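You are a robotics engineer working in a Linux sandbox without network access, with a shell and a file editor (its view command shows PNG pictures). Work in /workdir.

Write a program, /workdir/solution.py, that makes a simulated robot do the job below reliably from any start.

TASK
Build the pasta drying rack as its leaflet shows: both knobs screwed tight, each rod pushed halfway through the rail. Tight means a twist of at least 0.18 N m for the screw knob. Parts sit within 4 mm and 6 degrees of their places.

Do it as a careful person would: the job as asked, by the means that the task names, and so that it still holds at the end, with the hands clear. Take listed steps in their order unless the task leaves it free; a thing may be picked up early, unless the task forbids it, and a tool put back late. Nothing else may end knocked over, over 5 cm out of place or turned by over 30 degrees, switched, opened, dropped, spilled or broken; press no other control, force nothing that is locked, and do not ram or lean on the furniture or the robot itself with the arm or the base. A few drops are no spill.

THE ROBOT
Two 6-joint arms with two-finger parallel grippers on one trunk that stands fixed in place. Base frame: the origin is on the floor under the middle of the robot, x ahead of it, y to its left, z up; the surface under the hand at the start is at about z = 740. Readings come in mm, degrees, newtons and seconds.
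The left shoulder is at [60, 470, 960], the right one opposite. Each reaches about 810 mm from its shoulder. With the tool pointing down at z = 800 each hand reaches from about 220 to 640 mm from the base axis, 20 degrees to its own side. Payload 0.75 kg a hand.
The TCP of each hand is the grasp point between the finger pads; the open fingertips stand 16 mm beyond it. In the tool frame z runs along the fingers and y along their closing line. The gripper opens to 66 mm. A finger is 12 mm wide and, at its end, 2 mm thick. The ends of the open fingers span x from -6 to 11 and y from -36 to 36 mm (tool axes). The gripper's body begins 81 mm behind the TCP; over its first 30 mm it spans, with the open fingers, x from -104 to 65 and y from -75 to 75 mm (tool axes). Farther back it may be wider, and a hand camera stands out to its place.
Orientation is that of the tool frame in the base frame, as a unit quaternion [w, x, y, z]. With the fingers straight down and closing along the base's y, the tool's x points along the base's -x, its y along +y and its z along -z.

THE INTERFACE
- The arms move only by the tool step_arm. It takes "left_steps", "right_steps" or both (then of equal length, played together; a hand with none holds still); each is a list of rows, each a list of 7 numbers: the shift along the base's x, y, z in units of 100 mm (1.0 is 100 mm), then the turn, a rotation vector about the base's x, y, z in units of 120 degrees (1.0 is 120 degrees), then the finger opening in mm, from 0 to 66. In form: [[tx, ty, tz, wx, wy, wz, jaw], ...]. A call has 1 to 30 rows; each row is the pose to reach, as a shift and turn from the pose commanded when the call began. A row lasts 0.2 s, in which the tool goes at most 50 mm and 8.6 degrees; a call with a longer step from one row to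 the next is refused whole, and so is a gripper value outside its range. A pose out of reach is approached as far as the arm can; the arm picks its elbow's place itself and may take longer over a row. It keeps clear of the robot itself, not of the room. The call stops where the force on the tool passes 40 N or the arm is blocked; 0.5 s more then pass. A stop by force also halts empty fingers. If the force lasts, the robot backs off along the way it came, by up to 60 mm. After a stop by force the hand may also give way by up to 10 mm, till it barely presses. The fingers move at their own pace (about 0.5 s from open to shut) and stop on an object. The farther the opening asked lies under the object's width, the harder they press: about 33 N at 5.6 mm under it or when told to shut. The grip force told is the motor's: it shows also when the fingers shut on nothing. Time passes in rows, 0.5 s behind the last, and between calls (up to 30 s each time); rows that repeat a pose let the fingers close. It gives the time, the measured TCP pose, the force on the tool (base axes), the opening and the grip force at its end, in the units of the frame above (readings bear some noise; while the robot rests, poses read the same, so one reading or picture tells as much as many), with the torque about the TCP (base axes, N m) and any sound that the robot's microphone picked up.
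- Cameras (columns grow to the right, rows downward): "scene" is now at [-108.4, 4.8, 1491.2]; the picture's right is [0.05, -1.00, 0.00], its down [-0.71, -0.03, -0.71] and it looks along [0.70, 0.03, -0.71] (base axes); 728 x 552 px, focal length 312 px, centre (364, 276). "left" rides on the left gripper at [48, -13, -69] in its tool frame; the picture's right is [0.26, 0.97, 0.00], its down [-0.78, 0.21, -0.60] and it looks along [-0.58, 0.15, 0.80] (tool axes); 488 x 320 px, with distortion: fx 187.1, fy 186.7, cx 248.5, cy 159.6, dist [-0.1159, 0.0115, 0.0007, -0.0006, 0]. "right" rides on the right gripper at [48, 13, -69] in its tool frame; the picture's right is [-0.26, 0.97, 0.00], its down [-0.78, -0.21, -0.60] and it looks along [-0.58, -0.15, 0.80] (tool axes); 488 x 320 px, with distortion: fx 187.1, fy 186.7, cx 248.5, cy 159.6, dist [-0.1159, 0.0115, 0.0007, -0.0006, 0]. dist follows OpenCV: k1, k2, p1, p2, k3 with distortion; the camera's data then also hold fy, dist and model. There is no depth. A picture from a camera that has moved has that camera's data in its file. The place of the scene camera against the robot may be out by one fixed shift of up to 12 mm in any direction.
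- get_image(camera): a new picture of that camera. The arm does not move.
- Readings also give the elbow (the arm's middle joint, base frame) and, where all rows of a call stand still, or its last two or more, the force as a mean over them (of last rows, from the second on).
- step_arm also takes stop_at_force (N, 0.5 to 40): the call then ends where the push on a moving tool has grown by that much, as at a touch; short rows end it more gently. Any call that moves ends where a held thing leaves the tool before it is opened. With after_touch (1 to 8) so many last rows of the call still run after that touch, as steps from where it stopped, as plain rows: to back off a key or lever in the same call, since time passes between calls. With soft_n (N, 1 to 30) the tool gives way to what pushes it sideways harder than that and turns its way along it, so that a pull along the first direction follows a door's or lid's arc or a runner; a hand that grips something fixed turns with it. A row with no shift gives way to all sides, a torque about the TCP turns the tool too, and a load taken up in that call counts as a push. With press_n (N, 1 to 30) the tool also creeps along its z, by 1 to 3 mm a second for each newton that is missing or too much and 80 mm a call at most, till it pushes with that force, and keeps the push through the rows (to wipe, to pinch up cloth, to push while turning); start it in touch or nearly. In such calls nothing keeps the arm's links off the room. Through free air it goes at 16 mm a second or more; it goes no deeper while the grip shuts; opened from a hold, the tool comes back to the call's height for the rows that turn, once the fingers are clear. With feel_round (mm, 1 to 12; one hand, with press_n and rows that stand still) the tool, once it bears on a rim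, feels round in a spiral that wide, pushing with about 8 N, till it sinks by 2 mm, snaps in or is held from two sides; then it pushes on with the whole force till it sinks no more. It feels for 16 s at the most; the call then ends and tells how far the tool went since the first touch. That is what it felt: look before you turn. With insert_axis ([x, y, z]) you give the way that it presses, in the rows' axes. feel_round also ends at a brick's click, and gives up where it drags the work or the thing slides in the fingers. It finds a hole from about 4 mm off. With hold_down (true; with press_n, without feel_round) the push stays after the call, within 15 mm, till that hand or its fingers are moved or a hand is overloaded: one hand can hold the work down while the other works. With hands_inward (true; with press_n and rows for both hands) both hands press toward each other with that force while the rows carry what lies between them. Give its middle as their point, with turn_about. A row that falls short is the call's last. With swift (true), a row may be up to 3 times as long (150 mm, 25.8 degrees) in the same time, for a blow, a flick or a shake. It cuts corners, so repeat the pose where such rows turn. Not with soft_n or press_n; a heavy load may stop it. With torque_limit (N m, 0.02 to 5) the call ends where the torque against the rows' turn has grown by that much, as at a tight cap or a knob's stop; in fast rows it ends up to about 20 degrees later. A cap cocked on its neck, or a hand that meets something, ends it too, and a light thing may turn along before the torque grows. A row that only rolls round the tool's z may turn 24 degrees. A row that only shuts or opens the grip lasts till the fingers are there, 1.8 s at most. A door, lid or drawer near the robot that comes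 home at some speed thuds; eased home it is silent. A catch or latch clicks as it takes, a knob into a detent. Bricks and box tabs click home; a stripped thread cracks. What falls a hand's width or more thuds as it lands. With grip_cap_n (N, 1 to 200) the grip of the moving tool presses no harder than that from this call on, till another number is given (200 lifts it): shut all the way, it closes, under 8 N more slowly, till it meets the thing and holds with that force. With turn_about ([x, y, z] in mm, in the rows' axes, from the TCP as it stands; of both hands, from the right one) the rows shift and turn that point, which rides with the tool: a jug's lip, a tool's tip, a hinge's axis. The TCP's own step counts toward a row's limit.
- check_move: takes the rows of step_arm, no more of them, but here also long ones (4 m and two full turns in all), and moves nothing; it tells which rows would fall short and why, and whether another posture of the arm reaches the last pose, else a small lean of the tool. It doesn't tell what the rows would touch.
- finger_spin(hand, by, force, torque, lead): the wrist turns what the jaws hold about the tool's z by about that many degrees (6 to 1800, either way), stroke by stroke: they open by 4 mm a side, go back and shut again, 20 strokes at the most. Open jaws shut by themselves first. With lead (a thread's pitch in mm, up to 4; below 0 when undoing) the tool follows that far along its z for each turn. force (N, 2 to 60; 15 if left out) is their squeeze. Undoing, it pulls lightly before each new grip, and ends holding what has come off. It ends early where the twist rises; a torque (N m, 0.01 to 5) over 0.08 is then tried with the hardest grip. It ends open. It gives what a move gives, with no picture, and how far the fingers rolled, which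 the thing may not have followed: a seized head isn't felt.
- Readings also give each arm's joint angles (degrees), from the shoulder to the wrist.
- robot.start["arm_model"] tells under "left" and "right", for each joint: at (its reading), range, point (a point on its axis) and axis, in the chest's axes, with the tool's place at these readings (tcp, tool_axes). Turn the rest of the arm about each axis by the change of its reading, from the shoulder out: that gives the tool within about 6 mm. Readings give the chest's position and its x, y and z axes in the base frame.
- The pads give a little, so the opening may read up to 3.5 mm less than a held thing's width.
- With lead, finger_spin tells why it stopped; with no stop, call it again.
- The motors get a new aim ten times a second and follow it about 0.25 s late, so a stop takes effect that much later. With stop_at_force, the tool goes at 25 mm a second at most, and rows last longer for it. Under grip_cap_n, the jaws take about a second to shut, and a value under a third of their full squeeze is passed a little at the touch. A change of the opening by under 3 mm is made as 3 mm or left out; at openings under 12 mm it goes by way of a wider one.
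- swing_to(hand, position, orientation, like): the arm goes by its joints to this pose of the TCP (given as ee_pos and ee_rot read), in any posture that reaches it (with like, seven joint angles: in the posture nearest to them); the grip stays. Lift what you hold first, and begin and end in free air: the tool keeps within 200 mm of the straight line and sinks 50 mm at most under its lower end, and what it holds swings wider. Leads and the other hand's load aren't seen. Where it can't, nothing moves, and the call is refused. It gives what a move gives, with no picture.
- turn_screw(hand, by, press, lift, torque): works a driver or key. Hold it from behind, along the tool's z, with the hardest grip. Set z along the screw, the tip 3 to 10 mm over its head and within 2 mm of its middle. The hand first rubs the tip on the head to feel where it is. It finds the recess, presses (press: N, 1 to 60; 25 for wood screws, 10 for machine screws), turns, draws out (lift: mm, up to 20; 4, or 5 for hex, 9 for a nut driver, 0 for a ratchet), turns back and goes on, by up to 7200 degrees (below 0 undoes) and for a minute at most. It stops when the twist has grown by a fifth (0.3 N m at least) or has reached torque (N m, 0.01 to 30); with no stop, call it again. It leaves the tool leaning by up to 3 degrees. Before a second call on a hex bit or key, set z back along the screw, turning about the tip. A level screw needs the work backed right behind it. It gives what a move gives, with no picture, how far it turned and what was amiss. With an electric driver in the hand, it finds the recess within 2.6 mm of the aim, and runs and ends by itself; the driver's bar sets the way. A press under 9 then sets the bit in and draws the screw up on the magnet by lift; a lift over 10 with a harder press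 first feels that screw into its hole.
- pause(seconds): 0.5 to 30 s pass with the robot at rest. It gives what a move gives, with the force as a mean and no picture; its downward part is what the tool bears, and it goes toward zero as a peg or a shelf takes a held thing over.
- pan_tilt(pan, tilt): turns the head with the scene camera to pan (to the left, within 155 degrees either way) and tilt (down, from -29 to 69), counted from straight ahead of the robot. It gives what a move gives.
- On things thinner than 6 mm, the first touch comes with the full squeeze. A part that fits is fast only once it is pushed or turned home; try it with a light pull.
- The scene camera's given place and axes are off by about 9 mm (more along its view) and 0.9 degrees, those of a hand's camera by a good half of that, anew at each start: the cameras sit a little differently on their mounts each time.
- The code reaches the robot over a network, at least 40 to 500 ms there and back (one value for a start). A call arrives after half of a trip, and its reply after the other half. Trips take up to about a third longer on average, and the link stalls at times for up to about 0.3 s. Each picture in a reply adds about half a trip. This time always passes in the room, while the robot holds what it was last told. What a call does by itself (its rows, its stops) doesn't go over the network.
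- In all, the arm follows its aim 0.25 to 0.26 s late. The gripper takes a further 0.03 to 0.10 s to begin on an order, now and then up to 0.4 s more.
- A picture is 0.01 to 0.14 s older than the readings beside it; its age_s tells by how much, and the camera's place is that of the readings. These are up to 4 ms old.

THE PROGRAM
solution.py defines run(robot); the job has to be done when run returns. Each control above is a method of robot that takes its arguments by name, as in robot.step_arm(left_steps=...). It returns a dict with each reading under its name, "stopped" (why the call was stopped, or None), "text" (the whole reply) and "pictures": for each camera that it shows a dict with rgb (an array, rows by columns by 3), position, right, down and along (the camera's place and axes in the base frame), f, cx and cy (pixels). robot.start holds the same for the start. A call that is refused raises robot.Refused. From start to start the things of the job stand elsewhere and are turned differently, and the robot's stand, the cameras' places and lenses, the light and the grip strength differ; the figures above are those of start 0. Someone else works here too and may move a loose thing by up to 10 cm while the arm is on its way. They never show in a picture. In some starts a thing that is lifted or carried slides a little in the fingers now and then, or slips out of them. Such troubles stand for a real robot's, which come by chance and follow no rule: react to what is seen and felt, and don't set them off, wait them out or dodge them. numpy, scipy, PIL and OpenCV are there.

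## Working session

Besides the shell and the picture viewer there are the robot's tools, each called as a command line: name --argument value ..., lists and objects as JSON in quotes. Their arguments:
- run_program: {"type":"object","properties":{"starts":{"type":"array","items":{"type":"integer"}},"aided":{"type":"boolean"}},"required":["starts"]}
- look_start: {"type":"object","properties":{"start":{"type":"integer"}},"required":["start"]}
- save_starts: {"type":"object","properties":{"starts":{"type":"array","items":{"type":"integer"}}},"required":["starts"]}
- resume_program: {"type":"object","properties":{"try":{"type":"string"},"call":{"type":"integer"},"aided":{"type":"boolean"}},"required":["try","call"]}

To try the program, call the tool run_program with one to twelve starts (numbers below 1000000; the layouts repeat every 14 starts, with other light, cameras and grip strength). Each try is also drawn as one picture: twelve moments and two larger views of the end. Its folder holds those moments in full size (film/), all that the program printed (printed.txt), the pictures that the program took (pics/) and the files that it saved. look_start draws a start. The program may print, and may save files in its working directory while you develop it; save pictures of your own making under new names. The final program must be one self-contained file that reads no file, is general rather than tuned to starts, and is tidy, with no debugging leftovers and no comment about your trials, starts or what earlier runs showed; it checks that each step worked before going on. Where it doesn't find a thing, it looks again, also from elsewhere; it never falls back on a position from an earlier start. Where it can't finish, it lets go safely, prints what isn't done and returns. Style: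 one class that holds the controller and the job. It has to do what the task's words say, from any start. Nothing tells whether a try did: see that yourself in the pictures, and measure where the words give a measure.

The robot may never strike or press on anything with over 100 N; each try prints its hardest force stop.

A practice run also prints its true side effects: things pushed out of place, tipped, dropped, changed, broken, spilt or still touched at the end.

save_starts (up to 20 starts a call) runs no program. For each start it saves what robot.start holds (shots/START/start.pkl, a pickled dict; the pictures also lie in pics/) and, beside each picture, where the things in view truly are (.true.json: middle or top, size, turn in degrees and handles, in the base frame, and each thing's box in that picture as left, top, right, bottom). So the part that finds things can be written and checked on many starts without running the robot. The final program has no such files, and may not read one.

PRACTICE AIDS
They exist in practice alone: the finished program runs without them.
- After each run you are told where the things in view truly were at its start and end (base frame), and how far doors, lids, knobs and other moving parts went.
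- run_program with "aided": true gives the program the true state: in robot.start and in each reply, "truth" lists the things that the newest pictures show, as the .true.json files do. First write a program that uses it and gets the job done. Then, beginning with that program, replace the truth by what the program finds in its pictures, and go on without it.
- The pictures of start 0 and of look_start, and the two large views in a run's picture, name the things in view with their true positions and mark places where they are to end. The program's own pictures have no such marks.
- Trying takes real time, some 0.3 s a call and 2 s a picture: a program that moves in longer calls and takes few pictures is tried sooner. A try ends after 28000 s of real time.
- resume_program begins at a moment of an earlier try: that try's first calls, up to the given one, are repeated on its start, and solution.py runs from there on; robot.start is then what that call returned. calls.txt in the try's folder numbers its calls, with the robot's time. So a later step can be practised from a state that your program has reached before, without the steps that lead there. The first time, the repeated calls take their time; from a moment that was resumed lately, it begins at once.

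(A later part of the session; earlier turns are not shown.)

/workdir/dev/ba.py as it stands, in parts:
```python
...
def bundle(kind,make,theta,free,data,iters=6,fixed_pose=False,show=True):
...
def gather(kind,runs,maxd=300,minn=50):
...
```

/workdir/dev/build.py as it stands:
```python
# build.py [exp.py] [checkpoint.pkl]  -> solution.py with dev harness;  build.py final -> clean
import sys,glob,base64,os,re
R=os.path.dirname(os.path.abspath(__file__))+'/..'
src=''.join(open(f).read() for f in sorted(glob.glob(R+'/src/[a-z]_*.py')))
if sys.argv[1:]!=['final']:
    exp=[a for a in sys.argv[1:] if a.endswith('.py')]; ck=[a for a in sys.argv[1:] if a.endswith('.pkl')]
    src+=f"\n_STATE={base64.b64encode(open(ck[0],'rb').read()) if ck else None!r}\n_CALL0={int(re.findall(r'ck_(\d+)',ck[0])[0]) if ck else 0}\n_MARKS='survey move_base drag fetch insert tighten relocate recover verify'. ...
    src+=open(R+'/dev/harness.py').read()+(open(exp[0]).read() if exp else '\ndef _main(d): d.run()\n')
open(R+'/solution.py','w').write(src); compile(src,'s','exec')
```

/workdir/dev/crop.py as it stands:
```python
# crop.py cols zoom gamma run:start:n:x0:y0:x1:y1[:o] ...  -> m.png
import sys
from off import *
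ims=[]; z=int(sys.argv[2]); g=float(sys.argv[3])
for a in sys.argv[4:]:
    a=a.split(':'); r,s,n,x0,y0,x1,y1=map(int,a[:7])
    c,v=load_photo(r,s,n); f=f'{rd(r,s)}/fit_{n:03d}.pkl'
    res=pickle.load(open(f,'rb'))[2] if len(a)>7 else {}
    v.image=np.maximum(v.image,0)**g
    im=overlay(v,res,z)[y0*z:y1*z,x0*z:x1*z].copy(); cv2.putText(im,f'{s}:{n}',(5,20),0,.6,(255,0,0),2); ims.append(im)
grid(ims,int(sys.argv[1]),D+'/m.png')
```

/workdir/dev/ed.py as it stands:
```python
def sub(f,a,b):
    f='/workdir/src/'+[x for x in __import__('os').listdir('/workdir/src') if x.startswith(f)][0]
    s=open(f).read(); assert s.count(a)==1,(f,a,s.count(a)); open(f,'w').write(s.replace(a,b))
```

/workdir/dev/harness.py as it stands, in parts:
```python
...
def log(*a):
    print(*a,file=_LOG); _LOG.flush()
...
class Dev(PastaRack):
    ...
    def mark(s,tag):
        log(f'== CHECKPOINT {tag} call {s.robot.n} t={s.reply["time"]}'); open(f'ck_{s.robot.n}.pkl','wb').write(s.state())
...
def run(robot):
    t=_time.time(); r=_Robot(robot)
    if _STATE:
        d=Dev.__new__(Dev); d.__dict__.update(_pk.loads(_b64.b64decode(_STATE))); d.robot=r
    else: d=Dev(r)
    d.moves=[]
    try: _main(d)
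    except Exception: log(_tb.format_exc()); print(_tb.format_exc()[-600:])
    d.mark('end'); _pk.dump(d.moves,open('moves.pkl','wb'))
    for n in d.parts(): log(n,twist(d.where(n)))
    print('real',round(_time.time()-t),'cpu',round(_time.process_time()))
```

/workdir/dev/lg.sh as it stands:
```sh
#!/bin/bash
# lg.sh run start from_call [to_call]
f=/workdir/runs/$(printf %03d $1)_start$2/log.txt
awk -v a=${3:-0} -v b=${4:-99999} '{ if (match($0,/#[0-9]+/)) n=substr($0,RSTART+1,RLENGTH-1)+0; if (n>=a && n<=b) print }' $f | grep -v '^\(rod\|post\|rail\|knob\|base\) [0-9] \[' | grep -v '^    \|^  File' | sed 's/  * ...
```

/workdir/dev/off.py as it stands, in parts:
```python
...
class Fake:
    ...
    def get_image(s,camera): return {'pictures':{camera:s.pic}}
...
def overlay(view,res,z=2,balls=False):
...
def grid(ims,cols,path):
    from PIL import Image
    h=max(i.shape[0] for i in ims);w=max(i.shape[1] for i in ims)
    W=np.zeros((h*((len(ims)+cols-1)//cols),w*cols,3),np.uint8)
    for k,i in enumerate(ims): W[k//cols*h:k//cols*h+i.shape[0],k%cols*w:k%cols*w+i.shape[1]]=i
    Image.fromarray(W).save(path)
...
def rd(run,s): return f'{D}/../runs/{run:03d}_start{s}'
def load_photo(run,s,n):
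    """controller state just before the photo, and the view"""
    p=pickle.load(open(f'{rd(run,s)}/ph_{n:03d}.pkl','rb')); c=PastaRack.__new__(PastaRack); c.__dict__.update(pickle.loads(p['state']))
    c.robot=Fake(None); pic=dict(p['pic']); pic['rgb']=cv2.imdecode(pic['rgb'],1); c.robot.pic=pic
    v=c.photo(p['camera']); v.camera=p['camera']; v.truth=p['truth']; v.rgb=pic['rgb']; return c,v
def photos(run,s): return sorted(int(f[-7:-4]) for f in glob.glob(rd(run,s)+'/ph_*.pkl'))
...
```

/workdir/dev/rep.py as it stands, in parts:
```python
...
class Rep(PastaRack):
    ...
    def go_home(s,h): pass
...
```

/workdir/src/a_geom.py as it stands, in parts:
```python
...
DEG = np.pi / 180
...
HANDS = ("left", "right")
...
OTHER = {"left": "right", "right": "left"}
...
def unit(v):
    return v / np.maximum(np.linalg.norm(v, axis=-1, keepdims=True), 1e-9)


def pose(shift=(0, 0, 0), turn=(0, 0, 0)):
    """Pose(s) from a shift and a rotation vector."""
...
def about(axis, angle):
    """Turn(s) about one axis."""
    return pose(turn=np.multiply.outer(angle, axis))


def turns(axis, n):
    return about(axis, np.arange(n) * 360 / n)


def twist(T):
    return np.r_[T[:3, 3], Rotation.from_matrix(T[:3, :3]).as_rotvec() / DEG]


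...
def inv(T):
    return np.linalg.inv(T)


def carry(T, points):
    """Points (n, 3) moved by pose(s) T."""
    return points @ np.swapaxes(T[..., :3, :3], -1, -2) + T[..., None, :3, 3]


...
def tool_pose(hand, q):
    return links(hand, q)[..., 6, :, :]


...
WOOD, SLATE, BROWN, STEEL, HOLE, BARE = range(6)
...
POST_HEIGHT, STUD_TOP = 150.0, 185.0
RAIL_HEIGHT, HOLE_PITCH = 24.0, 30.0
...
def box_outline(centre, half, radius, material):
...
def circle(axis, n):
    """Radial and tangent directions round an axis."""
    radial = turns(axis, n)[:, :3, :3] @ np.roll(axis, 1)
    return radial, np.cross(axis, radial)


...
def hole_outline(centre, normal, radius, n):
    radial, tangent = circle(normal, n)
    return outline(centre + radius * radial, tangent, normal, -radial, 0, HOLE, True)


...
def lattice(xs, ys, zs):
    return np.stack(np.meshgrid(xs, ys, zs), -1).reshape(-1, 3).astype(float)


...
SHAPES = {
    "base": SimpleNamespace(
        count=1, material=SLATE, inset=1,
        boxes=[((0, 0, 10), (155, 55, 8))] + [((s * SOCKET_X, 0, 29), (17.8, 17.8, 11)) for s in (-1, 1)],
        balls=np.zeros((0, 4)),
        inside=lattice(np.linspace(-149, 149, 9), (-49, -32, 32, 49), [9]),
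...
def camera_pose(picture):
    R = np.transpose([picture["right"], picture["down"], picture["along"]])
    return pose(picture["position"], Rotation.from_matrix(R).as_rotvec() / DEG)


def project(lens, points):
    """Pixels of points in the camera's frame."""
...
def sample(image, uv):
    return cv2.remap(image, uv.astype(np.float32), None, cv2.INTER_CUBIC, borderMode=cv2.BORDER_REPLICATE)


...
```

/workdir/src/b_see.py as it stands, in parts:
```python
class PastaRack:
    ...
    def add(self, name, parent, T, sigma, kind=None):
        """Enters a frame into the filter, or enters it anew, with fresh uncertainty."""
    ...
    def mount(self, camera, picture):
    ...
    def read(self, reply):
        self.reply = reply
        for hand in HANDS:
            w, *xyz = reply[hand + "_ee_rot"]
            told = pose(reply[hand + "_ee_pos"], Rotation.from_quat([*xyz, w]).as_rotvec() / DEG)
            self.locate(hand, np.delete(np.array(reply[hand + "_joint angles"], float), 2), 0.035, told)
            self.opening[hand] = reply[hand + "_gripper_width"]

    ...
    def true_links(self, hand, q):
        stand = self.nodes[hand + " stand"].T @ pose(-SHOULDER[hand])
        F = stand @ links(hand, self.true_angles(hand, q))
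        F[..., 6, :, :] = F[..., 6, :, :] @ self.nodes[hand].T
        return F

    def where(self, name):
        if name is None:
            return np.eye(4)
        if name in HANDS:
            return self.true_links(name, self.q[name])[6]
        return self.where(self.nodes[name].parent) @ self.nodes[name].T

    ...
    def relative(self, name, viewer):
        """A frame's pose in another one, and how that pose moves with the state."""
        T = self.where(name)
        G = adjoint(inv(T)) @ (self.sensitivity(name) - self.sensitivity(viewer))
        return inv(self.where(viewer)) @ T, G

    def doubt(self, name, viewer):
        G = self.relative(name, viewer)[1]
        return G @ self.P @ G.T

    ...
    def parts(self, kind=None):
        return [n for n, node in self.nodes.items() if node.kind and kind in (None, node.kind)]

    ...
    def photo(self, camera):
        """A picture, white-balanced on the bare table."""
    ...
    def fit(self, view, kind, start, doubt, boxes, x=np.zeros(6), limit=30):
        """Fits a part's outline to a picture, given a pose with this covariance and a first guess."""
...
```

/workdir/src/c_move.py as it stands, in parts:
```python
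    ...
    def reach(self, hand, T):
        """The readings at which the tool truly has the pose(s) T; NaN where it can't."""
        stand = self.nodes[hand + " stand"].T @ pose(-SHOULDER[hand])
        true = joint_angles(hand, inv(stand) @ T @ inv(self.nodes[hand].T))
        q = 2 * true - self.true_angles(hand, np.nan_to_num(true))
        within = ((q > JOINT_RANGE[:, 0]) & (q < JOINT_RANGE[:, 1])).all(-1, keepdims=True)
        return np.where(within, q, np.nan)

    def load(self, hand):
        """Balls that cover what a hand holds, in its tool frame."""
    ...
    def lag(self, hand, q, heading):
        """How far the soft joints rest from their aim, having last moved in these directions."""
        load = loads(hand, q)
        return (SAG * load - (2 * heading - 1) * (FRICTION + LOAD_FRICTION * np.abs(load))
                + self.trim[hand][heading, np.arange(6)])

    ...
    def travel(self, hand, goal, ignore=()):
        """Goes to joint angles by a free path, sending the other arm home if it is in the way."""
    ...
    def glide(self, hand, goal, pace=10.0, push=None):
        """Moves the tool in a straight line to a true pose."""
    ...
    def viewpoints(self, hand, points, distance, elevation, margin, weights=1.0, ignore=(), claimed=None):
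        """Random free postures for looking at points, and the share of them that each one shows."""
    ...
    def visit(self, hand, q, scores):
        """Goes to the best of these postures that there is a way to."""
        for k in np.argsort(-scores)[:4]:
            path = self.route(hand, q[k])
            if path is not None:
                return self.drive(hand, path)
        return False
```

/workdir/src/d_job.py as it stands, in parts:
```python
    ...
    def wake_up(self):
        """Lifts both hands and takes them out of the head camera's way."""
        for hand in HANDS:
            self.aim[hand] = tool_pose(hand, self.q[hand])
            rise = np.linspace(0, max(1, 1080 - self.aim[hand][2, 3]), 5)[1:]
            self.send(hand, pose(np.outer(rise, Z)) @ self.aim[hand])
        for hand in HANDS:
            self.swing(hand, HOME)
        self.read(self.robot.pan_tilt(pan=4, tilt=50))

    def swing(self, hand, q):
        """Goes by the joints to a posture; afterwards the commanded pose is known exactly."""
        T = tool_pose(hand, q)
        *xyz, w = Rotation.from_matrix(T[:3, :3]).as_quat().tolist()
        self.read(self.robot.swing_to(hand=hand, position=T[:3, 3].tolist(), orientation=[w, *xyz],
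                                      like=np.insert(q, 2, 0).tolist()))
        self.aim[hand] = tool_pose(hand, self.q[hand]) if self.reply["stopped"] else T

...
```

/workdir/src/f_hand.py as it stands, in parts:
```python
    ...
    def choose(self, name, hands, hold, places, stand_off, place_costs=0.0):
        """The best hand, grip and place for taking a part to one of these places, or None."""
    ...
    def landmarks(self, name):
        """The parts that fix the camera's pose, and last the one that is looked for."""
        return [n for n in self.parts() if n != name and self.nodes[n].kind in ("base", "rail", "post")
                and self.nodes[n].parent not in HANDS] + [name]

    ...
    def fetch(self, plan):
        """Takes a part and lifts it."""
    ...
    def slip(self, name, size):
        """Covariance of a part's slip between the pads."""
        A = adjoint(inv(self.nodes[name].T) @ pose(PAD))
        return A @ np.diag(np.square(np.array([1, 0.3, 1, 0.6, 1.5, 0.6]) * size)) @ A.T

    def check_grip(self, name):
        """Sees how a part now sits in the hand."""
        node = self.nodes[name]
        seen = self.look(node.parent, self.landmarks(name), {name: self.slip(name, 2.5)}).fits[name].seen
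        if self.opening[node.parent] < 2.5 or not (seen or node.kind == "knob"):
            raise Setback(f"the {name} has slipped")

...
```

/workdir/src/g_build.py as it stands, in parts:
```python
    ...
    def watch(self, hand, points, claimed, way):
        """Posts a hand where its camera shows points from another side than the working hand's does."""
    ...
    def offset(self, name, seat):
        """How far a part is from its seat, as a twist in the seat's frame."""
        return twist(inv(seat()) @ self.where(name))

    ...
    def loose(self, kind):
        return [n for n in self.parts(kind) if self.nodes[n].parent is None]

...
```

```bash
cd /workdir/dev; cat > t28.py <<'EOF'
from ba import *
base=box_outline(0*Z,(148,13,12),.3,WOOD)
def make(L,W,H,r,hr,pitch,hz,vr,vx):
    rows=base.copy(); c=rows[:,:3]; t,f1,f2=rows[:,3:6],rows[:,6:9],rows[:,9:12]; n=f1+f2
    half=np.array([L,W,H]); rows[:,:3]=n*(half-r)+c*t; rows[:,12]=r
    return np.vstack([rows]+[hole_outline(s*vx*X+H*n,n,vr,8) for s in(-1,1) for n in (Z,-Z)]+[hole_outline(k*pitch*X+W*n+hz*Z,n,hr,12) for k in range(-3,4) for n in (Y,-Y)])
data=gather('rail',[(12,0),(11,0),(12,8),(11,5),(12,5)],260,40); print(len(data))
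th=dict(L=148,W=13,H=12,r=.5,hr=7,pitch=30,hz=0,vr=3.5,vx=130)
th,data=bundle('rail',make,th,['H','r','hr','pitch','hz','vr','vx'],data,8)
SHAPES['rail'].outline=make(**th); ims=[]
for c,v,name,T,boxes in data:
    if v.tag in('12:0:142','12:0:154','11:0:113','11:0:63'):
        f=c.fit(v,'rail',T,np.eye(6),boxes); v.image=v.image**.6; u=f.uv.mean(0).astype(int); x0=np.clip(u[0]-80,0,328); y0=np.clip(u[1]-100,0,120)
        ims.append(overlay(v,{0:f},5)[y0*5:y0*5+1000,x0*5+100:x0*5+700]); print(v.tag,f.matched,f.shown,f.wrong)
grid(ims,4,'m.png')
EOF
python3 t28.py
```

```text
Traceback (most recent call last):
  File "/workdir/dev/t28.py", line 7, in <module>
    data=gather('rail',[(12,0),(11,0),(12,8),(11,5),(12,5)],260,40); print(len(data))
  File "/workdir/dev/ba.py", line 46, in gather
    c,v=load_photo(r,s,n)
        ~~~~~~~~~~^^^^^^^
  File "/workdir/dev/off.py", line 56, in load_photo
    v=c.photo(p['camera']); v.camera=p['camera']; v.truth=p['truth']; v.rgb=pic['rgb']; return c,v
  File "<string>", line 528, in photo
AttributeError: 'types.SimpleNamespace' object has no attribute 'mount'
```

View /workdir/dev/m.png

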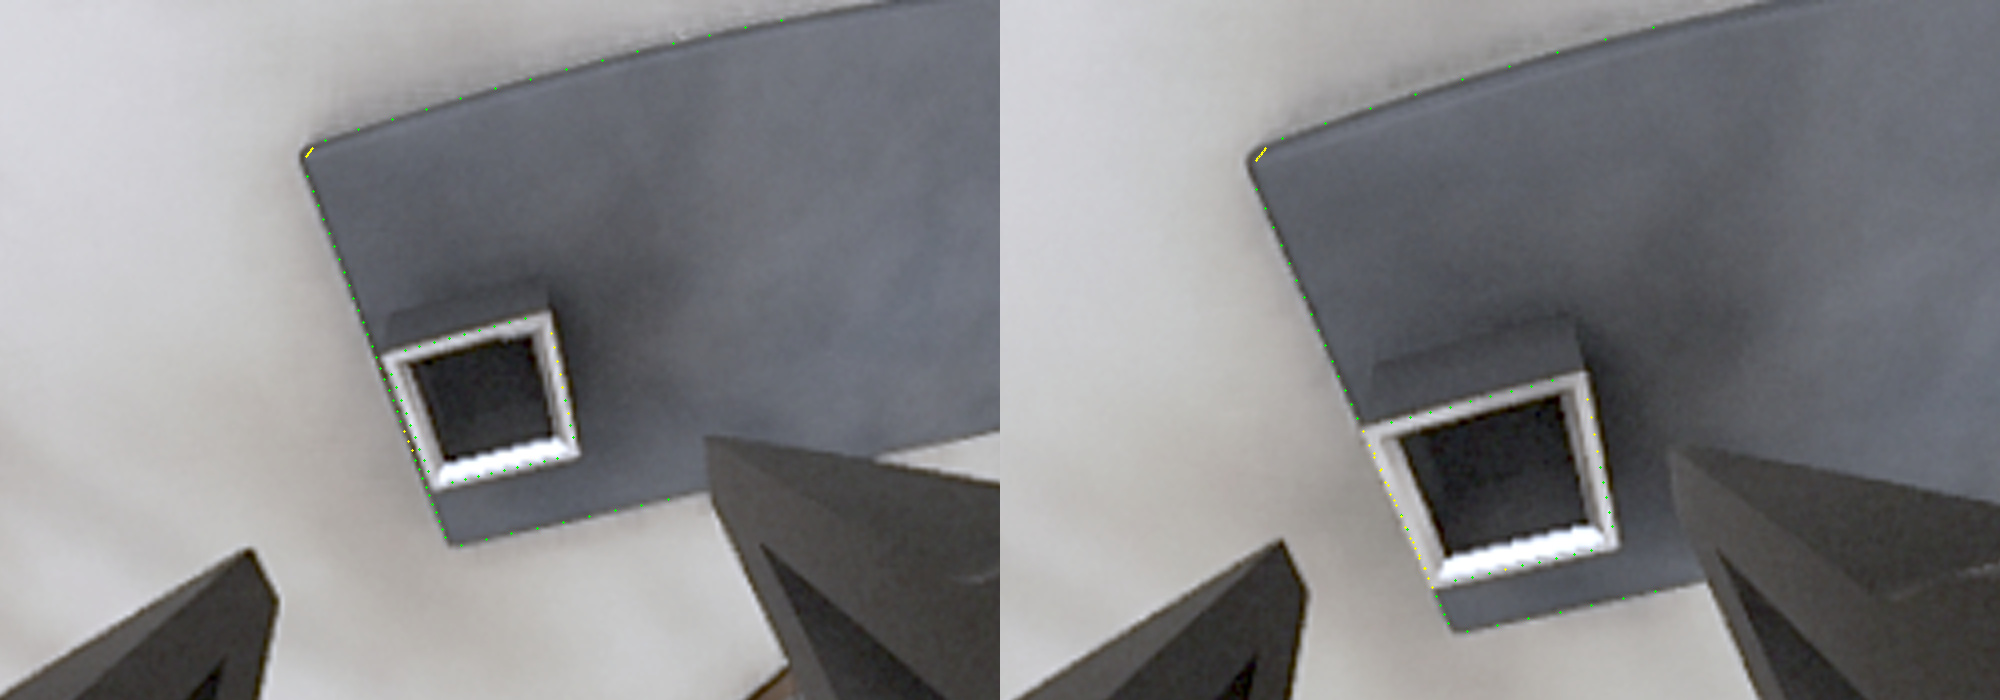

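```bash
cd /workdir/dev; python3 - <<'EOF'
s=open('off.py').read()
s=s.replace("    v=c.photo(p['camera']); v.camera","""    if p['camera'] in HANDS:
        if p['camera'] not in c.lens: c.mount(p['camera'],pic)
        if not hasattr(c.lens[p['camera']],'mount'): c.lens[p['camera']].mount=inv(tool_pose(p['camera'],c.q[p['camera']]))@camera_pose(pic)
    v=c.photo(p['camera']); v.camera""")
open('off.py','w').write(s)
EOF
python3 t28.py && echo ok
```

```text
31
0 1898 2513 rms 0.362 H=12.18 r=0.40 hr=6.11 pitch=31.06 hz=3.16 vr=3.15 vx=129.35 sd [0.06 0.15 0.05 0.04 0.07 0.06 0.08]
1 2052 2571 rms 0.312 H=11.83 r=0.26 hr=6.80 pitch=31.23 hz=2.62 vr=3.34 vx=129.25 sd [0.06 0.15 0.05 0.04 0.07 0.06 0.08]
2 2141 2578 rms 0.292 H=11.82 r=0.32 hr=6.88 pitch=31.43 hz=2.63 vr=3.43 vx=129.42 sd [0.06 0.15 0.05 0.04 0.07 0.06 0.08]
3 2174 2585 rms 0.270 H=11.88 r=0.15 hr=6.90 pitch=31.55 hz=2.74 vr=3.45 vx=129.54 sd [0.06 0.16 0.05 0.04 0.07 0.06 0.08]
4 2155 2585 rms 0.251 H=11.90 r=0.12 hr=6.93 pitch=31.63 hz=2.80 vr=3.45 vx=129.61 sd [0.06 0.16 0.05 0.04 0.07 0.06 0.08]
5 2151 2584 rms 0.249 H=11.93 r=0.12 hr=6.95 pitch=31.67 hz=2.85 vr=3.47 vx=129.63 sd [0.06 0.16 0.06 0.04 0.08 0.06 0.09]
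6 2146 2583 rms 0.247 H=11.94 r=0.06 hr=6.97 pitch=31.71 hz=2.89 vr=3.46 vx=129.68 sd [0.06 0.16 0.06 0.04 0.08 0.06 0.09]
7 2143 2581 rms 0.248 H=11.95 r=0.03 hr=7.01 pitch=31.74 hz=2.92 vr=3.45 vx=129.71 sd [0.06 0.16 0.06 0.04 0.08 0.06 0.09]
12:0:142 115 148 0.013513513513513514
12:0:154 111 157 0.0
11:0:63 88 113 0.0
ok
```

```bash
cd /workdir/dev; sed -i 's/hr=7,pitch=30,hz=0/hr=7.2,pitch=32,hz=3/' t28.py; python3 t28.py
```

```text
31
0 2088 2537 rms 0.291 H=11.70 r=0.07 hr=6.75 pitch=31.75 hz=2.79 vr=3.27 vx=129.67 sd [0.06 0.15 0.05 0.03 0.07 0.05 0.08]
1 2168 2541 rms 0.272 H=11.76 r=0.13 hr=6.70 pitch=31.72 hz=2.92 vr=3.27 vx=129.66 sd [0.06 0.15 0.04 0.04 0.07 0.06 0.08]
2 2177 2549 rms 0.265 H=11.79 r=0.04 hr=6.88 pitch=31.76 hz=3.08 vr=3.34 vx=129.75 sd [0.06 0.15 0.05 0.04 0.07 0.06 0.08]
3 2173 2557 rms 0.252 H=11.85 r=0.07 hr=6.95 pitch=31.77 hz=3.14 vr=3.38 vx=129.76 sd [0.06 0.15 0.05 0.04 0.07 0.06 0.08]
4 2167 2560 rms 0.249 H=11.87 r=0.05 hr=7.00 pitch=31.77 hz=3.24 vr=3.38 vx=129.77 sd [0.06 0.15 0.05 0.04 0.08 0.06 0.08]
5 2154 2561 rms 0.242 H=11.89 r=0.01 hr=7.02 pitch=31.81 hz=3.27 vr=3.38 vx=129.77 sd [0.06 0.16 0.06 0.04 0.08 0.06 0.08]
6 2154 2562 rms 0.245 H=11.88 r=-0.08 hr=7.04 pitch=31.83 hz=3.32 vr=3.36 vx=129.78 sd [0.06 0.16 0.06 0.04 0.08 0.06 0.08]
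7 2142 2560 rms 0.238 H=11.87 r=-0.14 hr=7.06 pitch=31.85 hz=3.38 vr=3.35 vx=129.77 sd [0.06 0.16 0.06 0.04 0.08 0.06 0.08]
12:0:142 118 148 0.006756756756756757
12:0:154 130 149 0.0
11:0:63 89 113 0.0
```

View /workdir/dev/m.png

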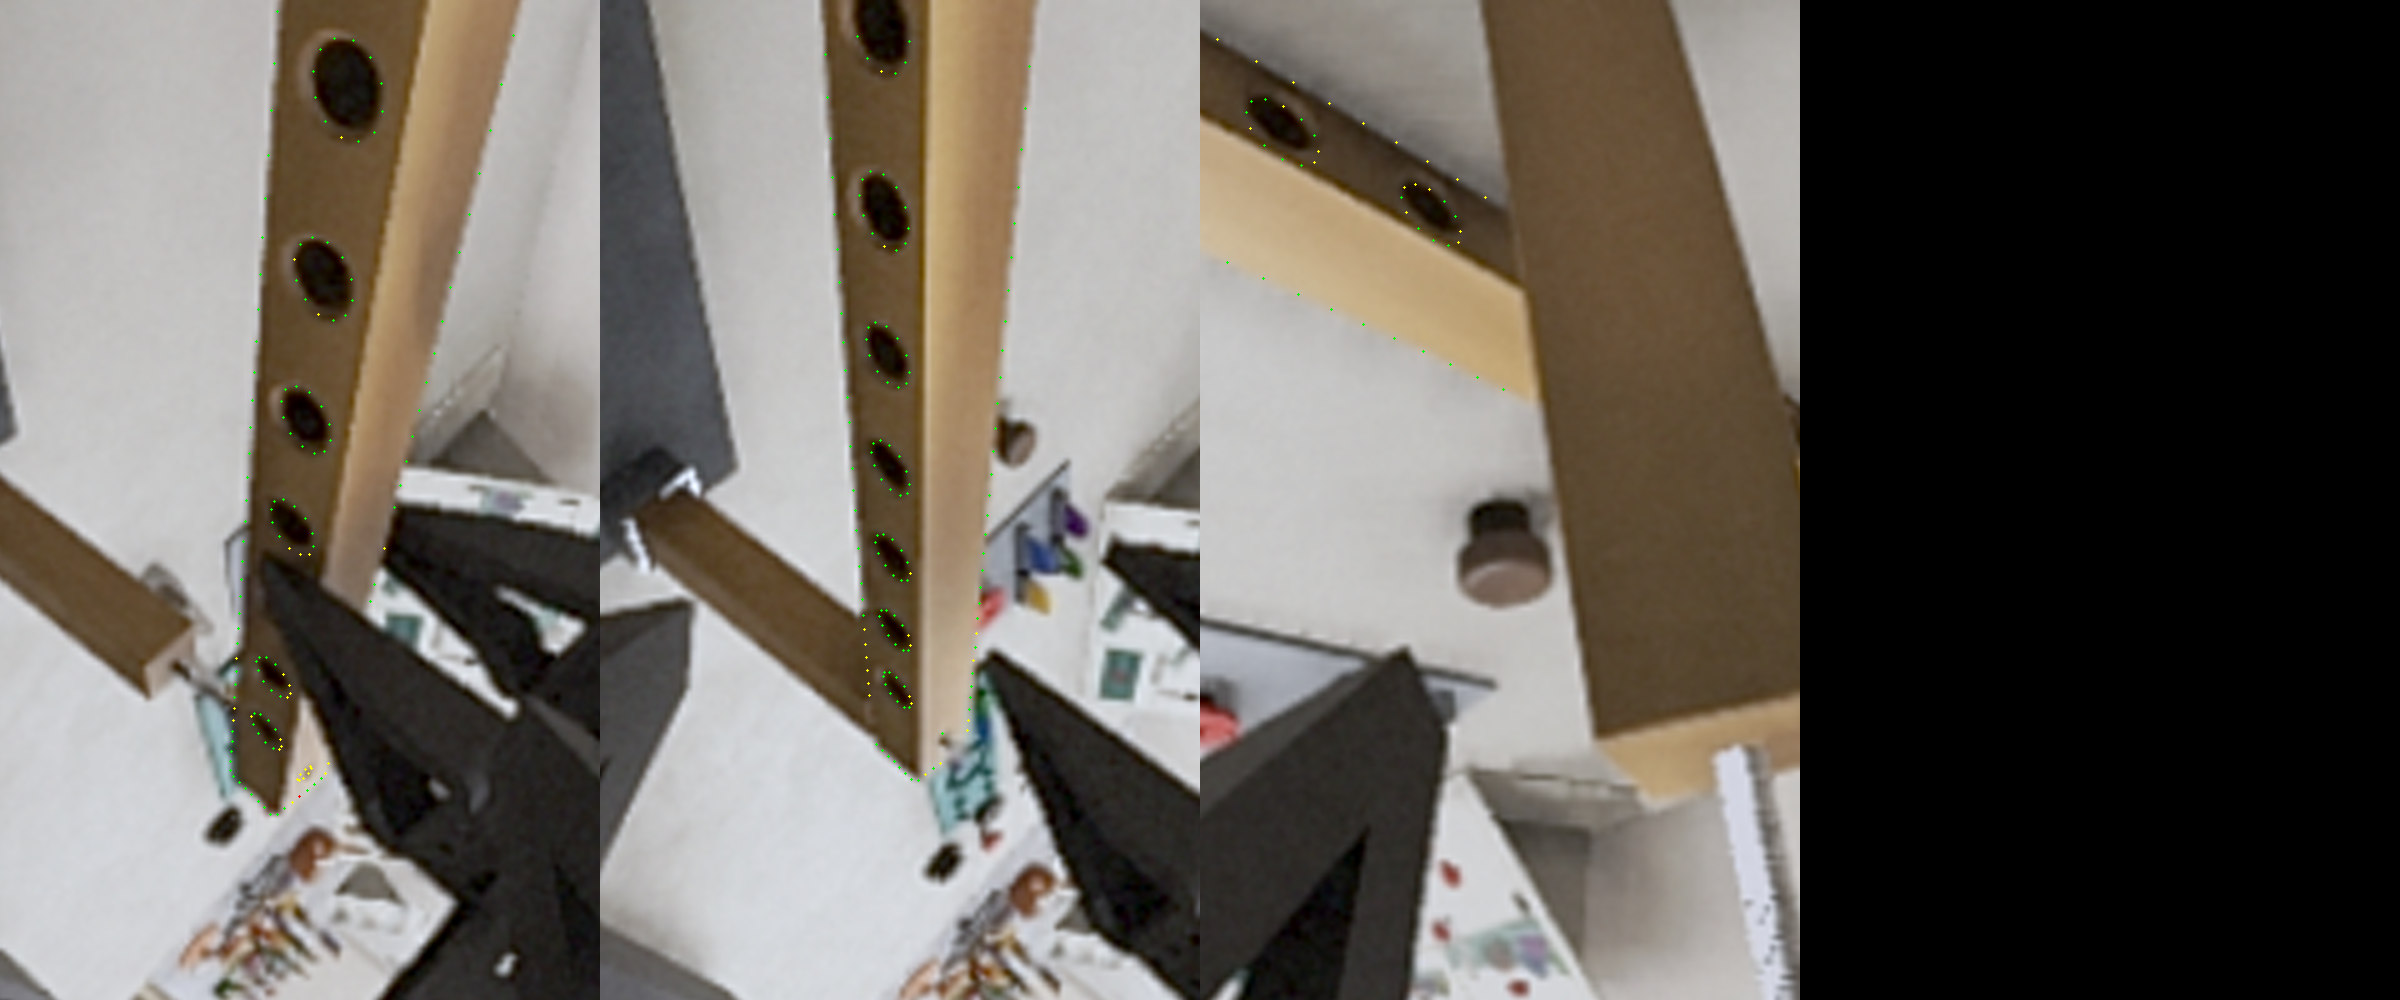

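```bash
cd /workdir/dev; python3 - <<'EOF'
s=open('harness.py').read()
s=s.replace("d.robot=r\n","""d.robot=r
        for h in HANDS:
            if not hasattr(d.lens[h],'mount'): d.lens[h].mount=inv(tool_pose(h,d.q[h]))@camera_pose(r.get_image(camera=h)['pictures'][h])
""")
open('harness.py','w').write(s)
from ed import sub
sub('c','''                self.aim[hand] = tool_pose(hand, self.q[hand])
                return False
        return True
''','''                self.regain(hand)
                return False
        return True

    def regain(self, hand):
        """Makes the commanded pose known again after the robot has changed it by itself."""
        self.swing(hand, self.q[hand] - self.lag(hand, self.q[hand], self.heading[hand]))
''')
EOF
cat > e3.py <<'EOF'
def _main(d):
    d.go_home('right')
    rail=d.where('rail 1'); n=rail[:3,1]*-np.sign(rail[0,1])
    for k,(x,el) in enumerate(((0,0),(60,-5),(-60,25))):
        pts=carry(rail,lattice((x-40,x,x+40),(0,),(-12,12)))
        best=None
        for _ in range(4):
            q,sh=d.viewpoints('left',pts+n*16,(105,135),(5,55),8)
            if not len(q): continue
            C=(d.true_links('left',q)[:,6]@d.nodes['left camera'].T)[:,:3,3]; u=unit(C-pts.mean(0))
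            sc=sh+5*u@(n*np.cos(el*DEG)+Z*np.sin(el*DEG))
            if best is None or sc.max()>best[1].max(): best=q,sc
        d.visit('left',*best); d.look('left')
        log('cam in rail',(inv(d.where('rail 1'))@d.where('shot'))[:3,3])
    d.go_home('left'); d.mark('knob')
    seats=[(n,pose((0,0,POST_HEIGHT+RAIL_HEIGHT))@T) for n in d.parts('post') for T in turns(Z,12)]
    places=np.array([d.where(n)@T for n,T in seats])
    plan=min(filter(None,[d.choose(n,HANDS,SHAPES['knob'].holds[0],places,41*Z) for n in d.loose('knob')]),key=lambda p:p.cost)
    log(plan.name,plan.hand,plan.cost); host,S=seats[plan.place]; seat=lambda:d.where(host)@S
    d.fetch(plan); name,hand=plan.name,plan.hand; depth=11
    goal=lambda left: seat()@pose(left*Z)@inv(d.nodes[name].T)
    def look():
        d.check_grip(name); d.look(OTHER[hand],d.landmarks(name),{name:d.slip(name,1)})
        log("   offset",d.offset(name,seat),"sd",np.sqrt(np.diag(d.doubt(name,host))).round(2).tolist())
    d.travel(hand,d.reach(hand,goal(41))); d.check_grip(name)
    claimed=d.reach(hand,np.array([goal(h)@about(Z,a) for h in (0,40) for a in (-120,-60,0,60,120)]))
    d.watch(OTHER[hand],carry(seat(),lattice((-18,18),(-18,18),(3,20))),claimed[~np.isnan(claimed[:,0])],-Z)
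    d.glide(hand,goal(depth+14)); look()
    d.glide(hand,goal(depth+4),6); look()
    d.mark('above')
    d.glide(hand,goal(depth-6),3,push=0*Z); look()
    d.mark('touch')
EOF
cd ..; python3 dev/build.py dev/e3.py runs/012_start0/ck_154.pkl
```

```text
(no output)
```

resume_program --try "012_start0" --call 154 --aided true

```text
start 0: the program ran to its end; ended at 247 s after 32 calls; force stops 0; side effects: pasta knob0 is still touched; picture: runs/013_start0/film.png
truly, at the start (base frame, mm): slate base middle [381.0, 98.0, 760.0], turned 124.0 degrees; square post middle [473.0, -149.0, 832.0], turned -120.0 degrees; square post middle [626.0, -43.0, 832.0], turned -69.0 degrees; drilled rail middle [549.0, -213.0, 752.0], turned -179.0 degrees; drying rod middle [476.0, 519.0, 758.0], turned -80.0 degrees; drying rod middle [481.0, 489.0, 758.0], turned -80.0 degrees; drying rod middle [487.0, 460.0, 758.0], turned -80.0 degrees; drying rod middle [492.0, 430.0, 758.0], turned -80.0 degrees; drying rod middle [497.0, 401.0, 758.0], turned -80.0 degrees; drying rod middle [502.0, 371.0, 758.0], turned -80.0 degrees; drying rod middle [508.0, 342.0, 758.0], turned -80.0 degrees; screw knob middle [580.0, -296.0, 754.0], turned -12.0 degrees; screw knob middle [588.0, 80.0, 754.0], turned 60.0 degrees; icing nozzle middle [457.0, -525.0, 760.0], turned -90.0 degrees; cookie press caddy middle [500.0, -720.0, 754.0], turned -90.0 degrees; icing nozzle middle [445.0, -470.0, 760.0], turned -90.0 degrees
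truly, at the end (base frame, mm): slate base middle [357.0, 17.0, 760.0], turned 81.0 degrees; square post middle [377.0, 146.0, 851.0], turned -9.0 degrees; square post middle [337.0, -111.0, 851.0], turned -99.0 degrees; drilled rail middle [357.0, 17.0, 920.0], turned -99.0 degrees; drying rod middle [476.0, 519.0, 758.0], turned -80.0 degrees; drying rod middle [481.0, 489.0, 758.0], turned -80.0 degrees; drying rod middle [487.0, 460.0, 758.0], turned -80.0 degrees; drying rod middle [492.0, 430.0, 758.0], turned -80.0 degrees; drying rod middle [497.0, 401.0, 758.0], turned -80.0 degrees; drying rod middle [502.0, 371.0, 758.0], turned -80.0 degrees; drying rod middle [508.0, 342.0, 758.0], turned -80.0 degrees; screw knob middle [336.0, -111.0, 952.0], turned 58.0 degrees; screw knob middle [588.0, 80.0, 754.0], turned 60.0 degrees; icing nozzle middle [445.0, -360.0, 760.0], turned -90.0 degrees; icing nozzle middle [457.0, -415.0, 760.0], turned -90.0 degrees; icing nozzle middle [445.0, -470.0, 760.0], turned -90.0 degrees
real 62 cpu 4
```

```bash
cd /workdir; dev/lg.sh 13 0 | cut -c1-170; tail -3 runs/013_start0/calls.txt | cut -c1-100; cd dev; python3 -c "
from off import *
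print(photos(13,0))"; P=($(python3 -c "
from off import *
print(*photos(13,0))")); python3 crop.py 2 2 0.6 13:0:${P[0]}:0:0:488:260:o 13:0:${P[1]}:0:0:488:260:o 13:0:${P[2]}:0:0:488:260:o 13:0:${P[-4]}:0:0:488:260:o 13:0:${P[-3]}:0:0:488:260:o 13:0:${P[-1]}:0:0:488:260:o
```

```text
 #157 drive right t=207.3 (4.3) at [356.7 -415.2 1178.7] err [-0.2 -1 0.9] dq [-0.1 0 -0.2 -0.2 0.2 0.1] F [5.8, 1.9, 5.4] w 46.1 
 #158 drive left t=210.1 (2.8) at [299.8 18.5 935.8] err [0.2 1.8 -0.3] dq [-0.1 -0.3 0.5 0.2 -0.2 0.3] F [-0.9, 7.5, 2.4] w 55.7 
 #159 look left dcam [0.5 -0.3 0.5 0.1 0 0] base1:16/16 rail1:57/59
cam in rail [-23.6 -131.6 2]
 #160 drive left t=214.1 (4.0) at [297.7 -21 939.8] err [0.2 1.9 -2.4] dq [-0.1 -0.1 0.2 0.7 -0.1 -0.2] F [0.2, -5.1, -3.8] w 55.7 
 #161 look left dcam [-0.1 0.3 0.2 0 -0.1 0.1] rail1:80/81 post1:41/41(0.9mm,0.7d) post2:22/23 knob2:54/66
cam in rail [52.7 -129.6 -10]
 #162 drive left t=217.8 (3.7) at [314 72.9 956.7] err [0.6 -1.6 1.7] dq [-0.1 -0.2 -0.2 0.1 -0.3 0.1] F [0.8, -2.8, -4.7] w 55.7 
 #163 look left dcam [-0.4 -0.1 0 0 0 0] base1:46/46 rail1:55/63 post1:42/42 knob2:27/39
cam in rail [-58.1 -128.9 60.9]
 #164 drive left t=221.3 (3.5) at [355.2 421.3 1173.7] err [-1.1 1.1 0.4] dq [0 0 -0.1 -0.3 0.4 -0.2] F [6.0, -2.5, 4.6] w 55.7 
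== CHECKPOINT knob call 164 t=221.3
knob 1 right 0.00037117198595171865
== CHECKPOINT fetch call 164 t=221.3
 #165 drive right t=224.7 (3.4) at [578.9 -293.5 850.7] err [0.4 -0.8 -0.3] dq [0 0 0.2 -0.3 -0.2 -0] F [-11.6, -4.3, -0.2] w 66.1 
 #166 look right dcam [0.3 0.4 0.2 -0.1 0 0] knob1:43/48(1.1mm,0.2d)
 #167 drive right t=226.3 (1.6) at [577.4 -293.8 801.7] err [-1 0 -1.3] dq [0.1 0.1 0.1 -0.2 0.1 -0.2] F [2.0, 0.8, 2.5] w 51.9 
 #168 look right dcam [0.5 0.1 -0.1 0 0 -0] knob1:40/50
 #169 drive right t=227.7 (1.4) at [577.4 -293.6 786.8] err [-0.6 0.1 -0.2] dq [0 0.1 -0.1 0 0.2 0.1] F [1.0, 1.8, 2.7] w 51.9 
 #170 drive right t=229.1 (1.4) at [577.9 -294.3 770.6] err [-0.1 -0.6 -0.4] dq [0 0.1 -0.2 0 0.3 -0] F [-0.8, -0.2, 2.8] w 51.9 
 #172 drive right t=232.0 (1.4) at [577.8 -294.8 785.3] err [0.1 -0.2 0.4] dq [0 -0.1 0.2 0 -0.2 -0] F [2.4, 0.6, -4.3] w 30.2 
 #173 drive right t=233.6 (1.6) at [579 -294.5 821.6] err [1.2 0.3 1.3] dq [0 0 -0.2 0 -0.1 -0] F [4.5, 1.2, -4.1] w 30.2 
 #174 look right dcam [0 0 0 0 0 0] knob1:26/32(1.2mm,0.1d)
 #175 drive right t=237.1 (3.5) at [335.5 -110.5 1001.2] err [0.6 -1 -1] dq [-0.2 0.1 0 0.1 0.1 -0] F [7.3, 9.2, 1.3] w 30.2 
 #176 look right dcam [-0.2 0.1 0 0.1 0 -0] base1:38/43 rail1:23/28 post2:12/12 knob1:24/34
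 #177 drive left t=241.4 (4.3) at [254.2 -0.6 1014] err [0.3 1.1 -0.5] dq [-0.1 -0.1 0 0.9 0.2 -0.8] F [0.9, -1.0, 4.0] w 55.7 
 #178 drive right t=242.6 (1.2) at [335.1 -108.5 988.8] err [0.6 0.8 2.7] dq [0 0 -0.5 0.1 0.3 -0.2] F [7.1, 7.5, 1.4] w 30.2 
 #179 look right dcam [-0.1 0.1 0 0 0 -0] base1:33/33 rail1:32/37 post2:15/15 knob1:25/35
 #180 look left dcam [-0.2 -0.1 -0.1 0 0 0] rail1:64/73 post2:56/57 knob1:43/63(1.0mm,0.2d)
 offset [1 -1 26.7 0 -0.3 0.3] sd [0.52, 0.34, 0.42, 0.49, 0.35, 1.12]
 #181 drive right t=244.4 (1.8) at [333.6 -109.9 974] err [-0.9 -0.2 -2.5] dq [0.1 0.1 0.4 -0.2 -0.3 0.3] F [-1.4, -2.0, 1.0] w 30.2 
 #182 look right dcam [-0.1 0 0 0 0 -0] base1:33/33 rail1:31/36 post2:39/40 knob1:25/35
 #183 look left dcam [-0.1 0.2 0 0 0 0] base1:11/11 rail1:63/71 post2:55/58 knob1:34/55
 offset [0.1 0.9 12 0 0.3 0] sd [0.46, 0.28, 0.39, 0.45, 0.31, 1.11]
== CHECKPOINT above call 183 t=244.4
 #184 drive right t=246.5 (2.1) at [333.9 -109.7 967.2] err [-0.5 0.1 0.7] dq [0.1 0 -0.2 -0.1 0.3 0.1] F [0.4, 1.5, 8.4] w 30.2 
 #185 look right dcam [-0.2 -0.1 0.1 0 0 0] base1:32/32 rail1:28/36 post2:19/21 knob1:22/34
 #186 look left dcam [0 0.2 0 0 0 -0] base1:11/11 rail1:59/69 post2:54/59 knob1:38/53
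 offset [0.1 0.6 5.5 0.1 0.2 0] sd [0.44, 0.26, 0.37, 0.41, 0.28, 1.11]
== CHECKPOINT touch call 186 t=246.5
== CHECKPOINT end call 186 t=246.5
184 246.5 s step_arm
185 246.6 s get_image
186 247.0 s get_image
[159, 161, 163, 166, 168, 174, 176, 179, 180, 182, 183, 185, 186]
```

View /workdir/dev/m.png

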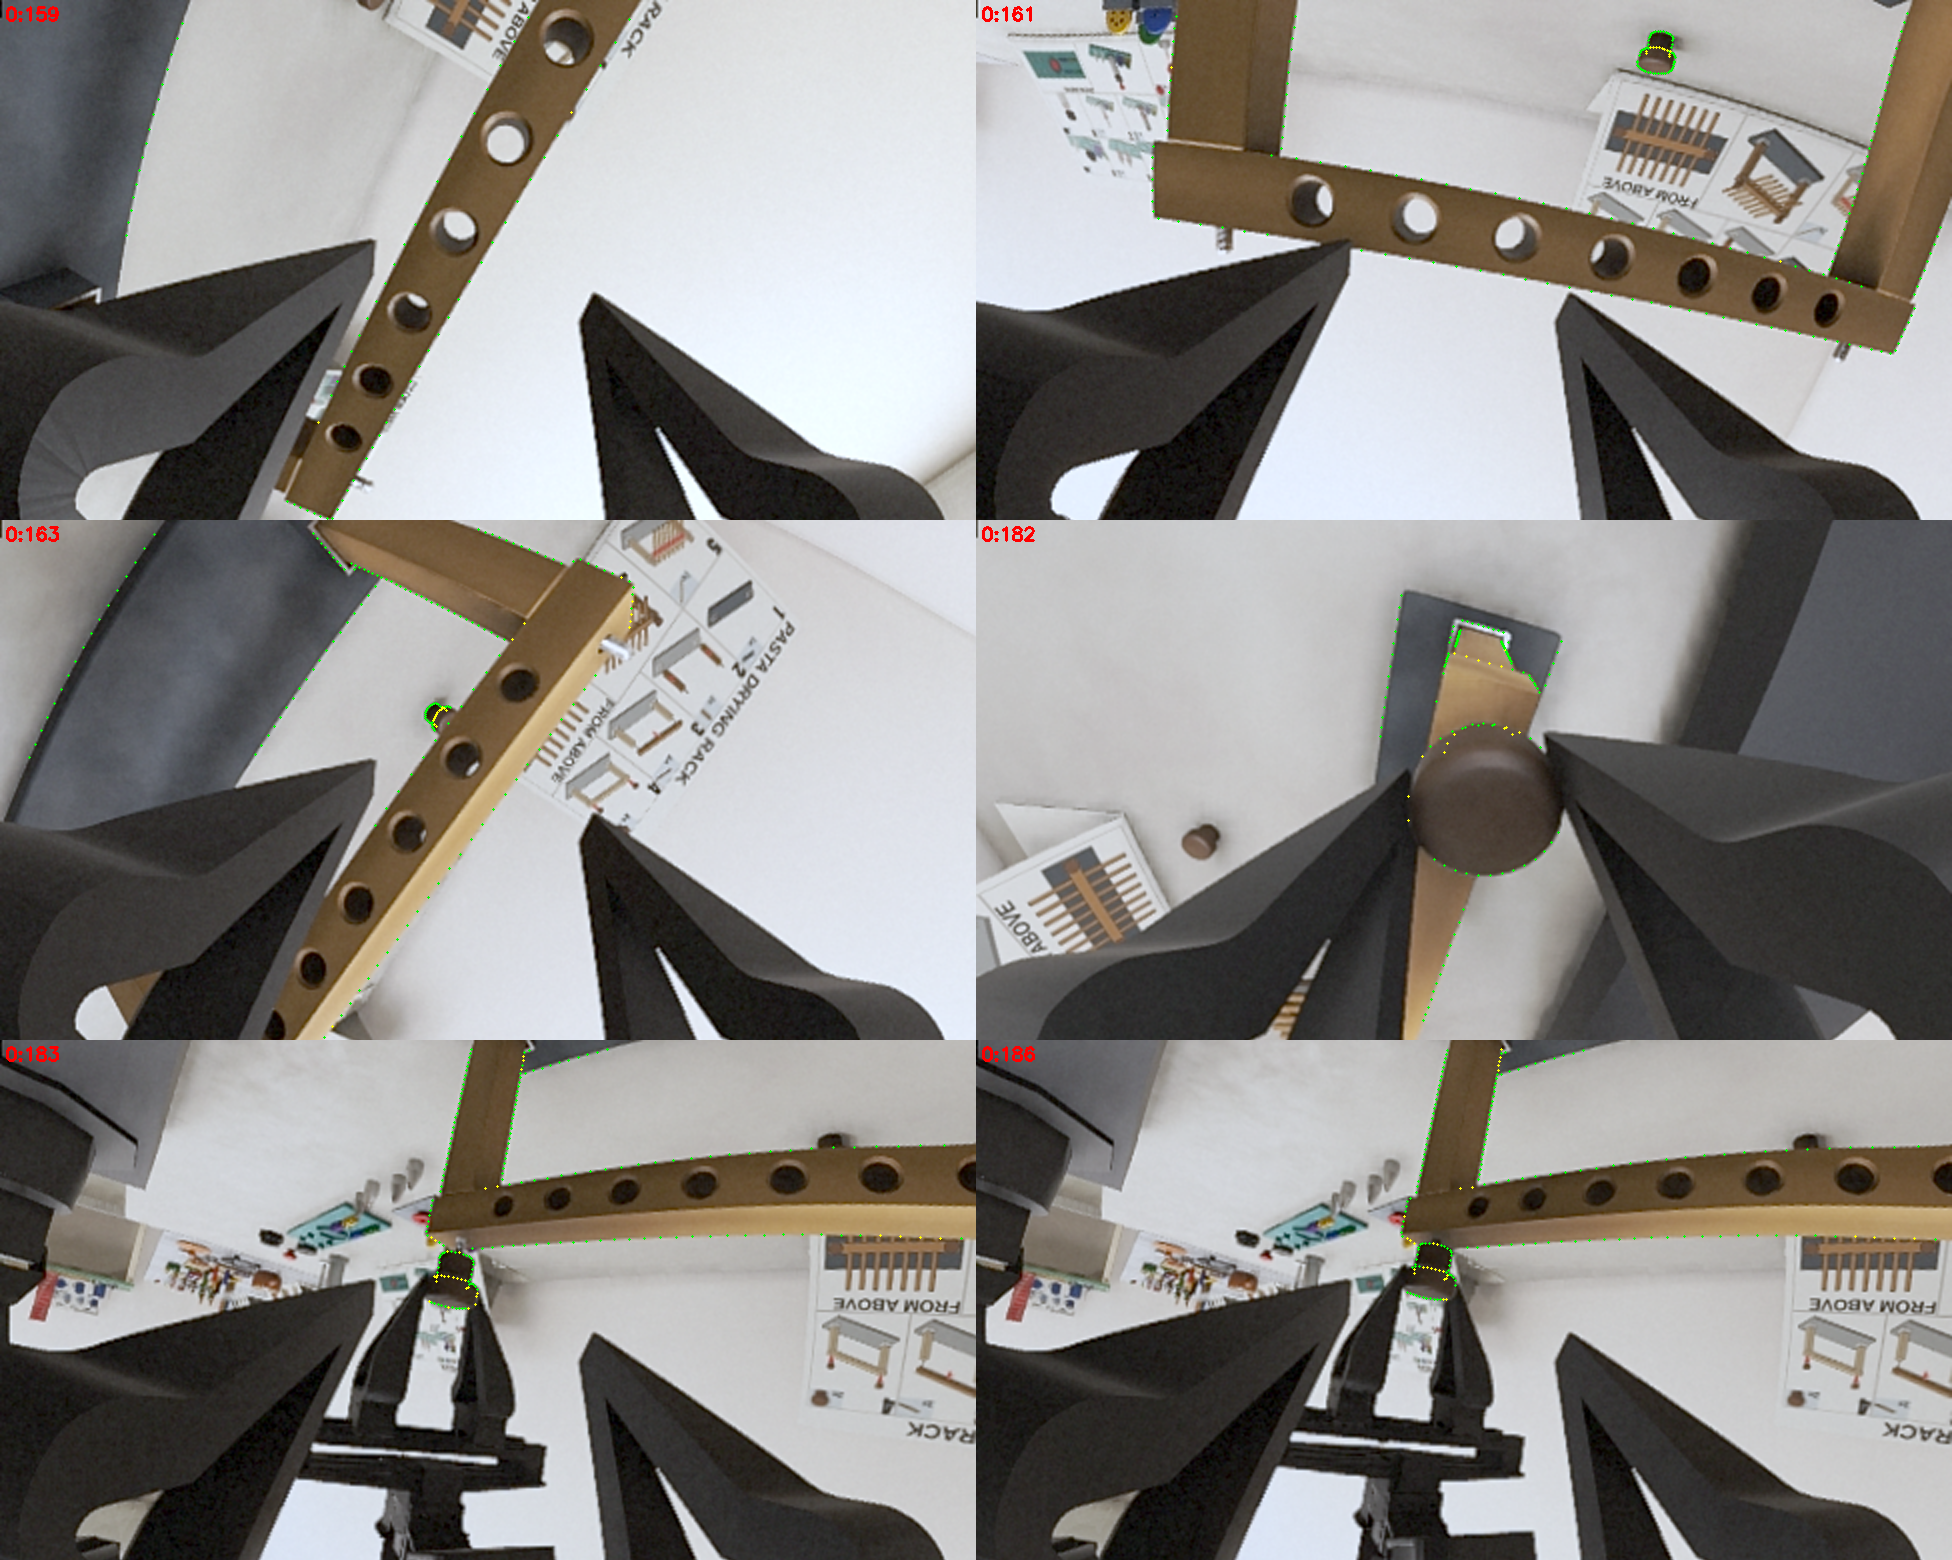

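```bash
cd /workdir/dev; cat > t29.py <<'EOF'
from off import *
ims=[]
for n in (159,161,163):
    c,v=load_photo(13,0,n); Tv,b,res=pickle.load(open(f'{rd(13,0)}/fit_{n}.pkl','rb')); T=res['rail 1'].T
    S=inv(Tv)@T; xs=np.arange(-150,150,1/6); zs=np.arange(16,-16,-1/6)
    P=np.stack(np.broadcast_arrays(xs[None],-13.,zs[:,None]),-1)
    im=np.clip(np.maximum(sample(v.image,project(v.lens,carry(S,P.reshape(-1,3))).reshape(len(zs),len(xs),2)),0)**.55*260,0,255).astype(np.uint8)
    for k in range(-3,4):
        for r in (6.25,8.5):
            for a in np.arange(0,360,30): cv2.circle(im,(int((150+32*k+r*np.cos(a*DEG))*6),int((16+r*np.sin(a*DEG))*6)),1,(0,255,0),-1)
    ims.append(im)
grid(ims,1,'m.png')
EOF
python3 t29.py; cat > e4.py <<'EOF'
def _main(d):
    hand,name='right','knob 1'; host='post 2'
    seat=lambda:d.where(host)@pose((0,0,POST_HEIGHT+RAIL_HEIGHT))
    def look():
        d.look(OTHER[hand],d.landmarks(name),{name:np.diag([1,1,4,1,1,1e-2])})
        log("   offset",d.offset(name,seat),'tool',twist(inv(seat())@d.where(hand))[:3],'q',d.q[hand],'w',d.opening[hand],d.reply[hand+'_wrist_force'],d.reply[hand+'_wrist_torque'],[(t['centre'],t['yaw']) for t in d.robot.truth if 'knob' in t['name'] and t['centre'][2]>800])
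    d.add(name,host,d.relative(name,host)[0],[.5]*6,'knob')
    for k in range(5):
        d.read(d.robot.finger_spin(hand=hand,by=360,force=15,torque=0.25,lead=1.0)); log('t',d.reply['time']); look()
        d.mark('spun')
        if 'twist' in d.reply['text'] and k>1 and d.offset(name,seat)[2]<.7: break
    log(d.reply['text'],[k for k in d.reply])
EOF
cd ..; python3 dev/build.py dev/e4.py runs/013_start0/ck_186.pkl
```

```text
(no output)
```

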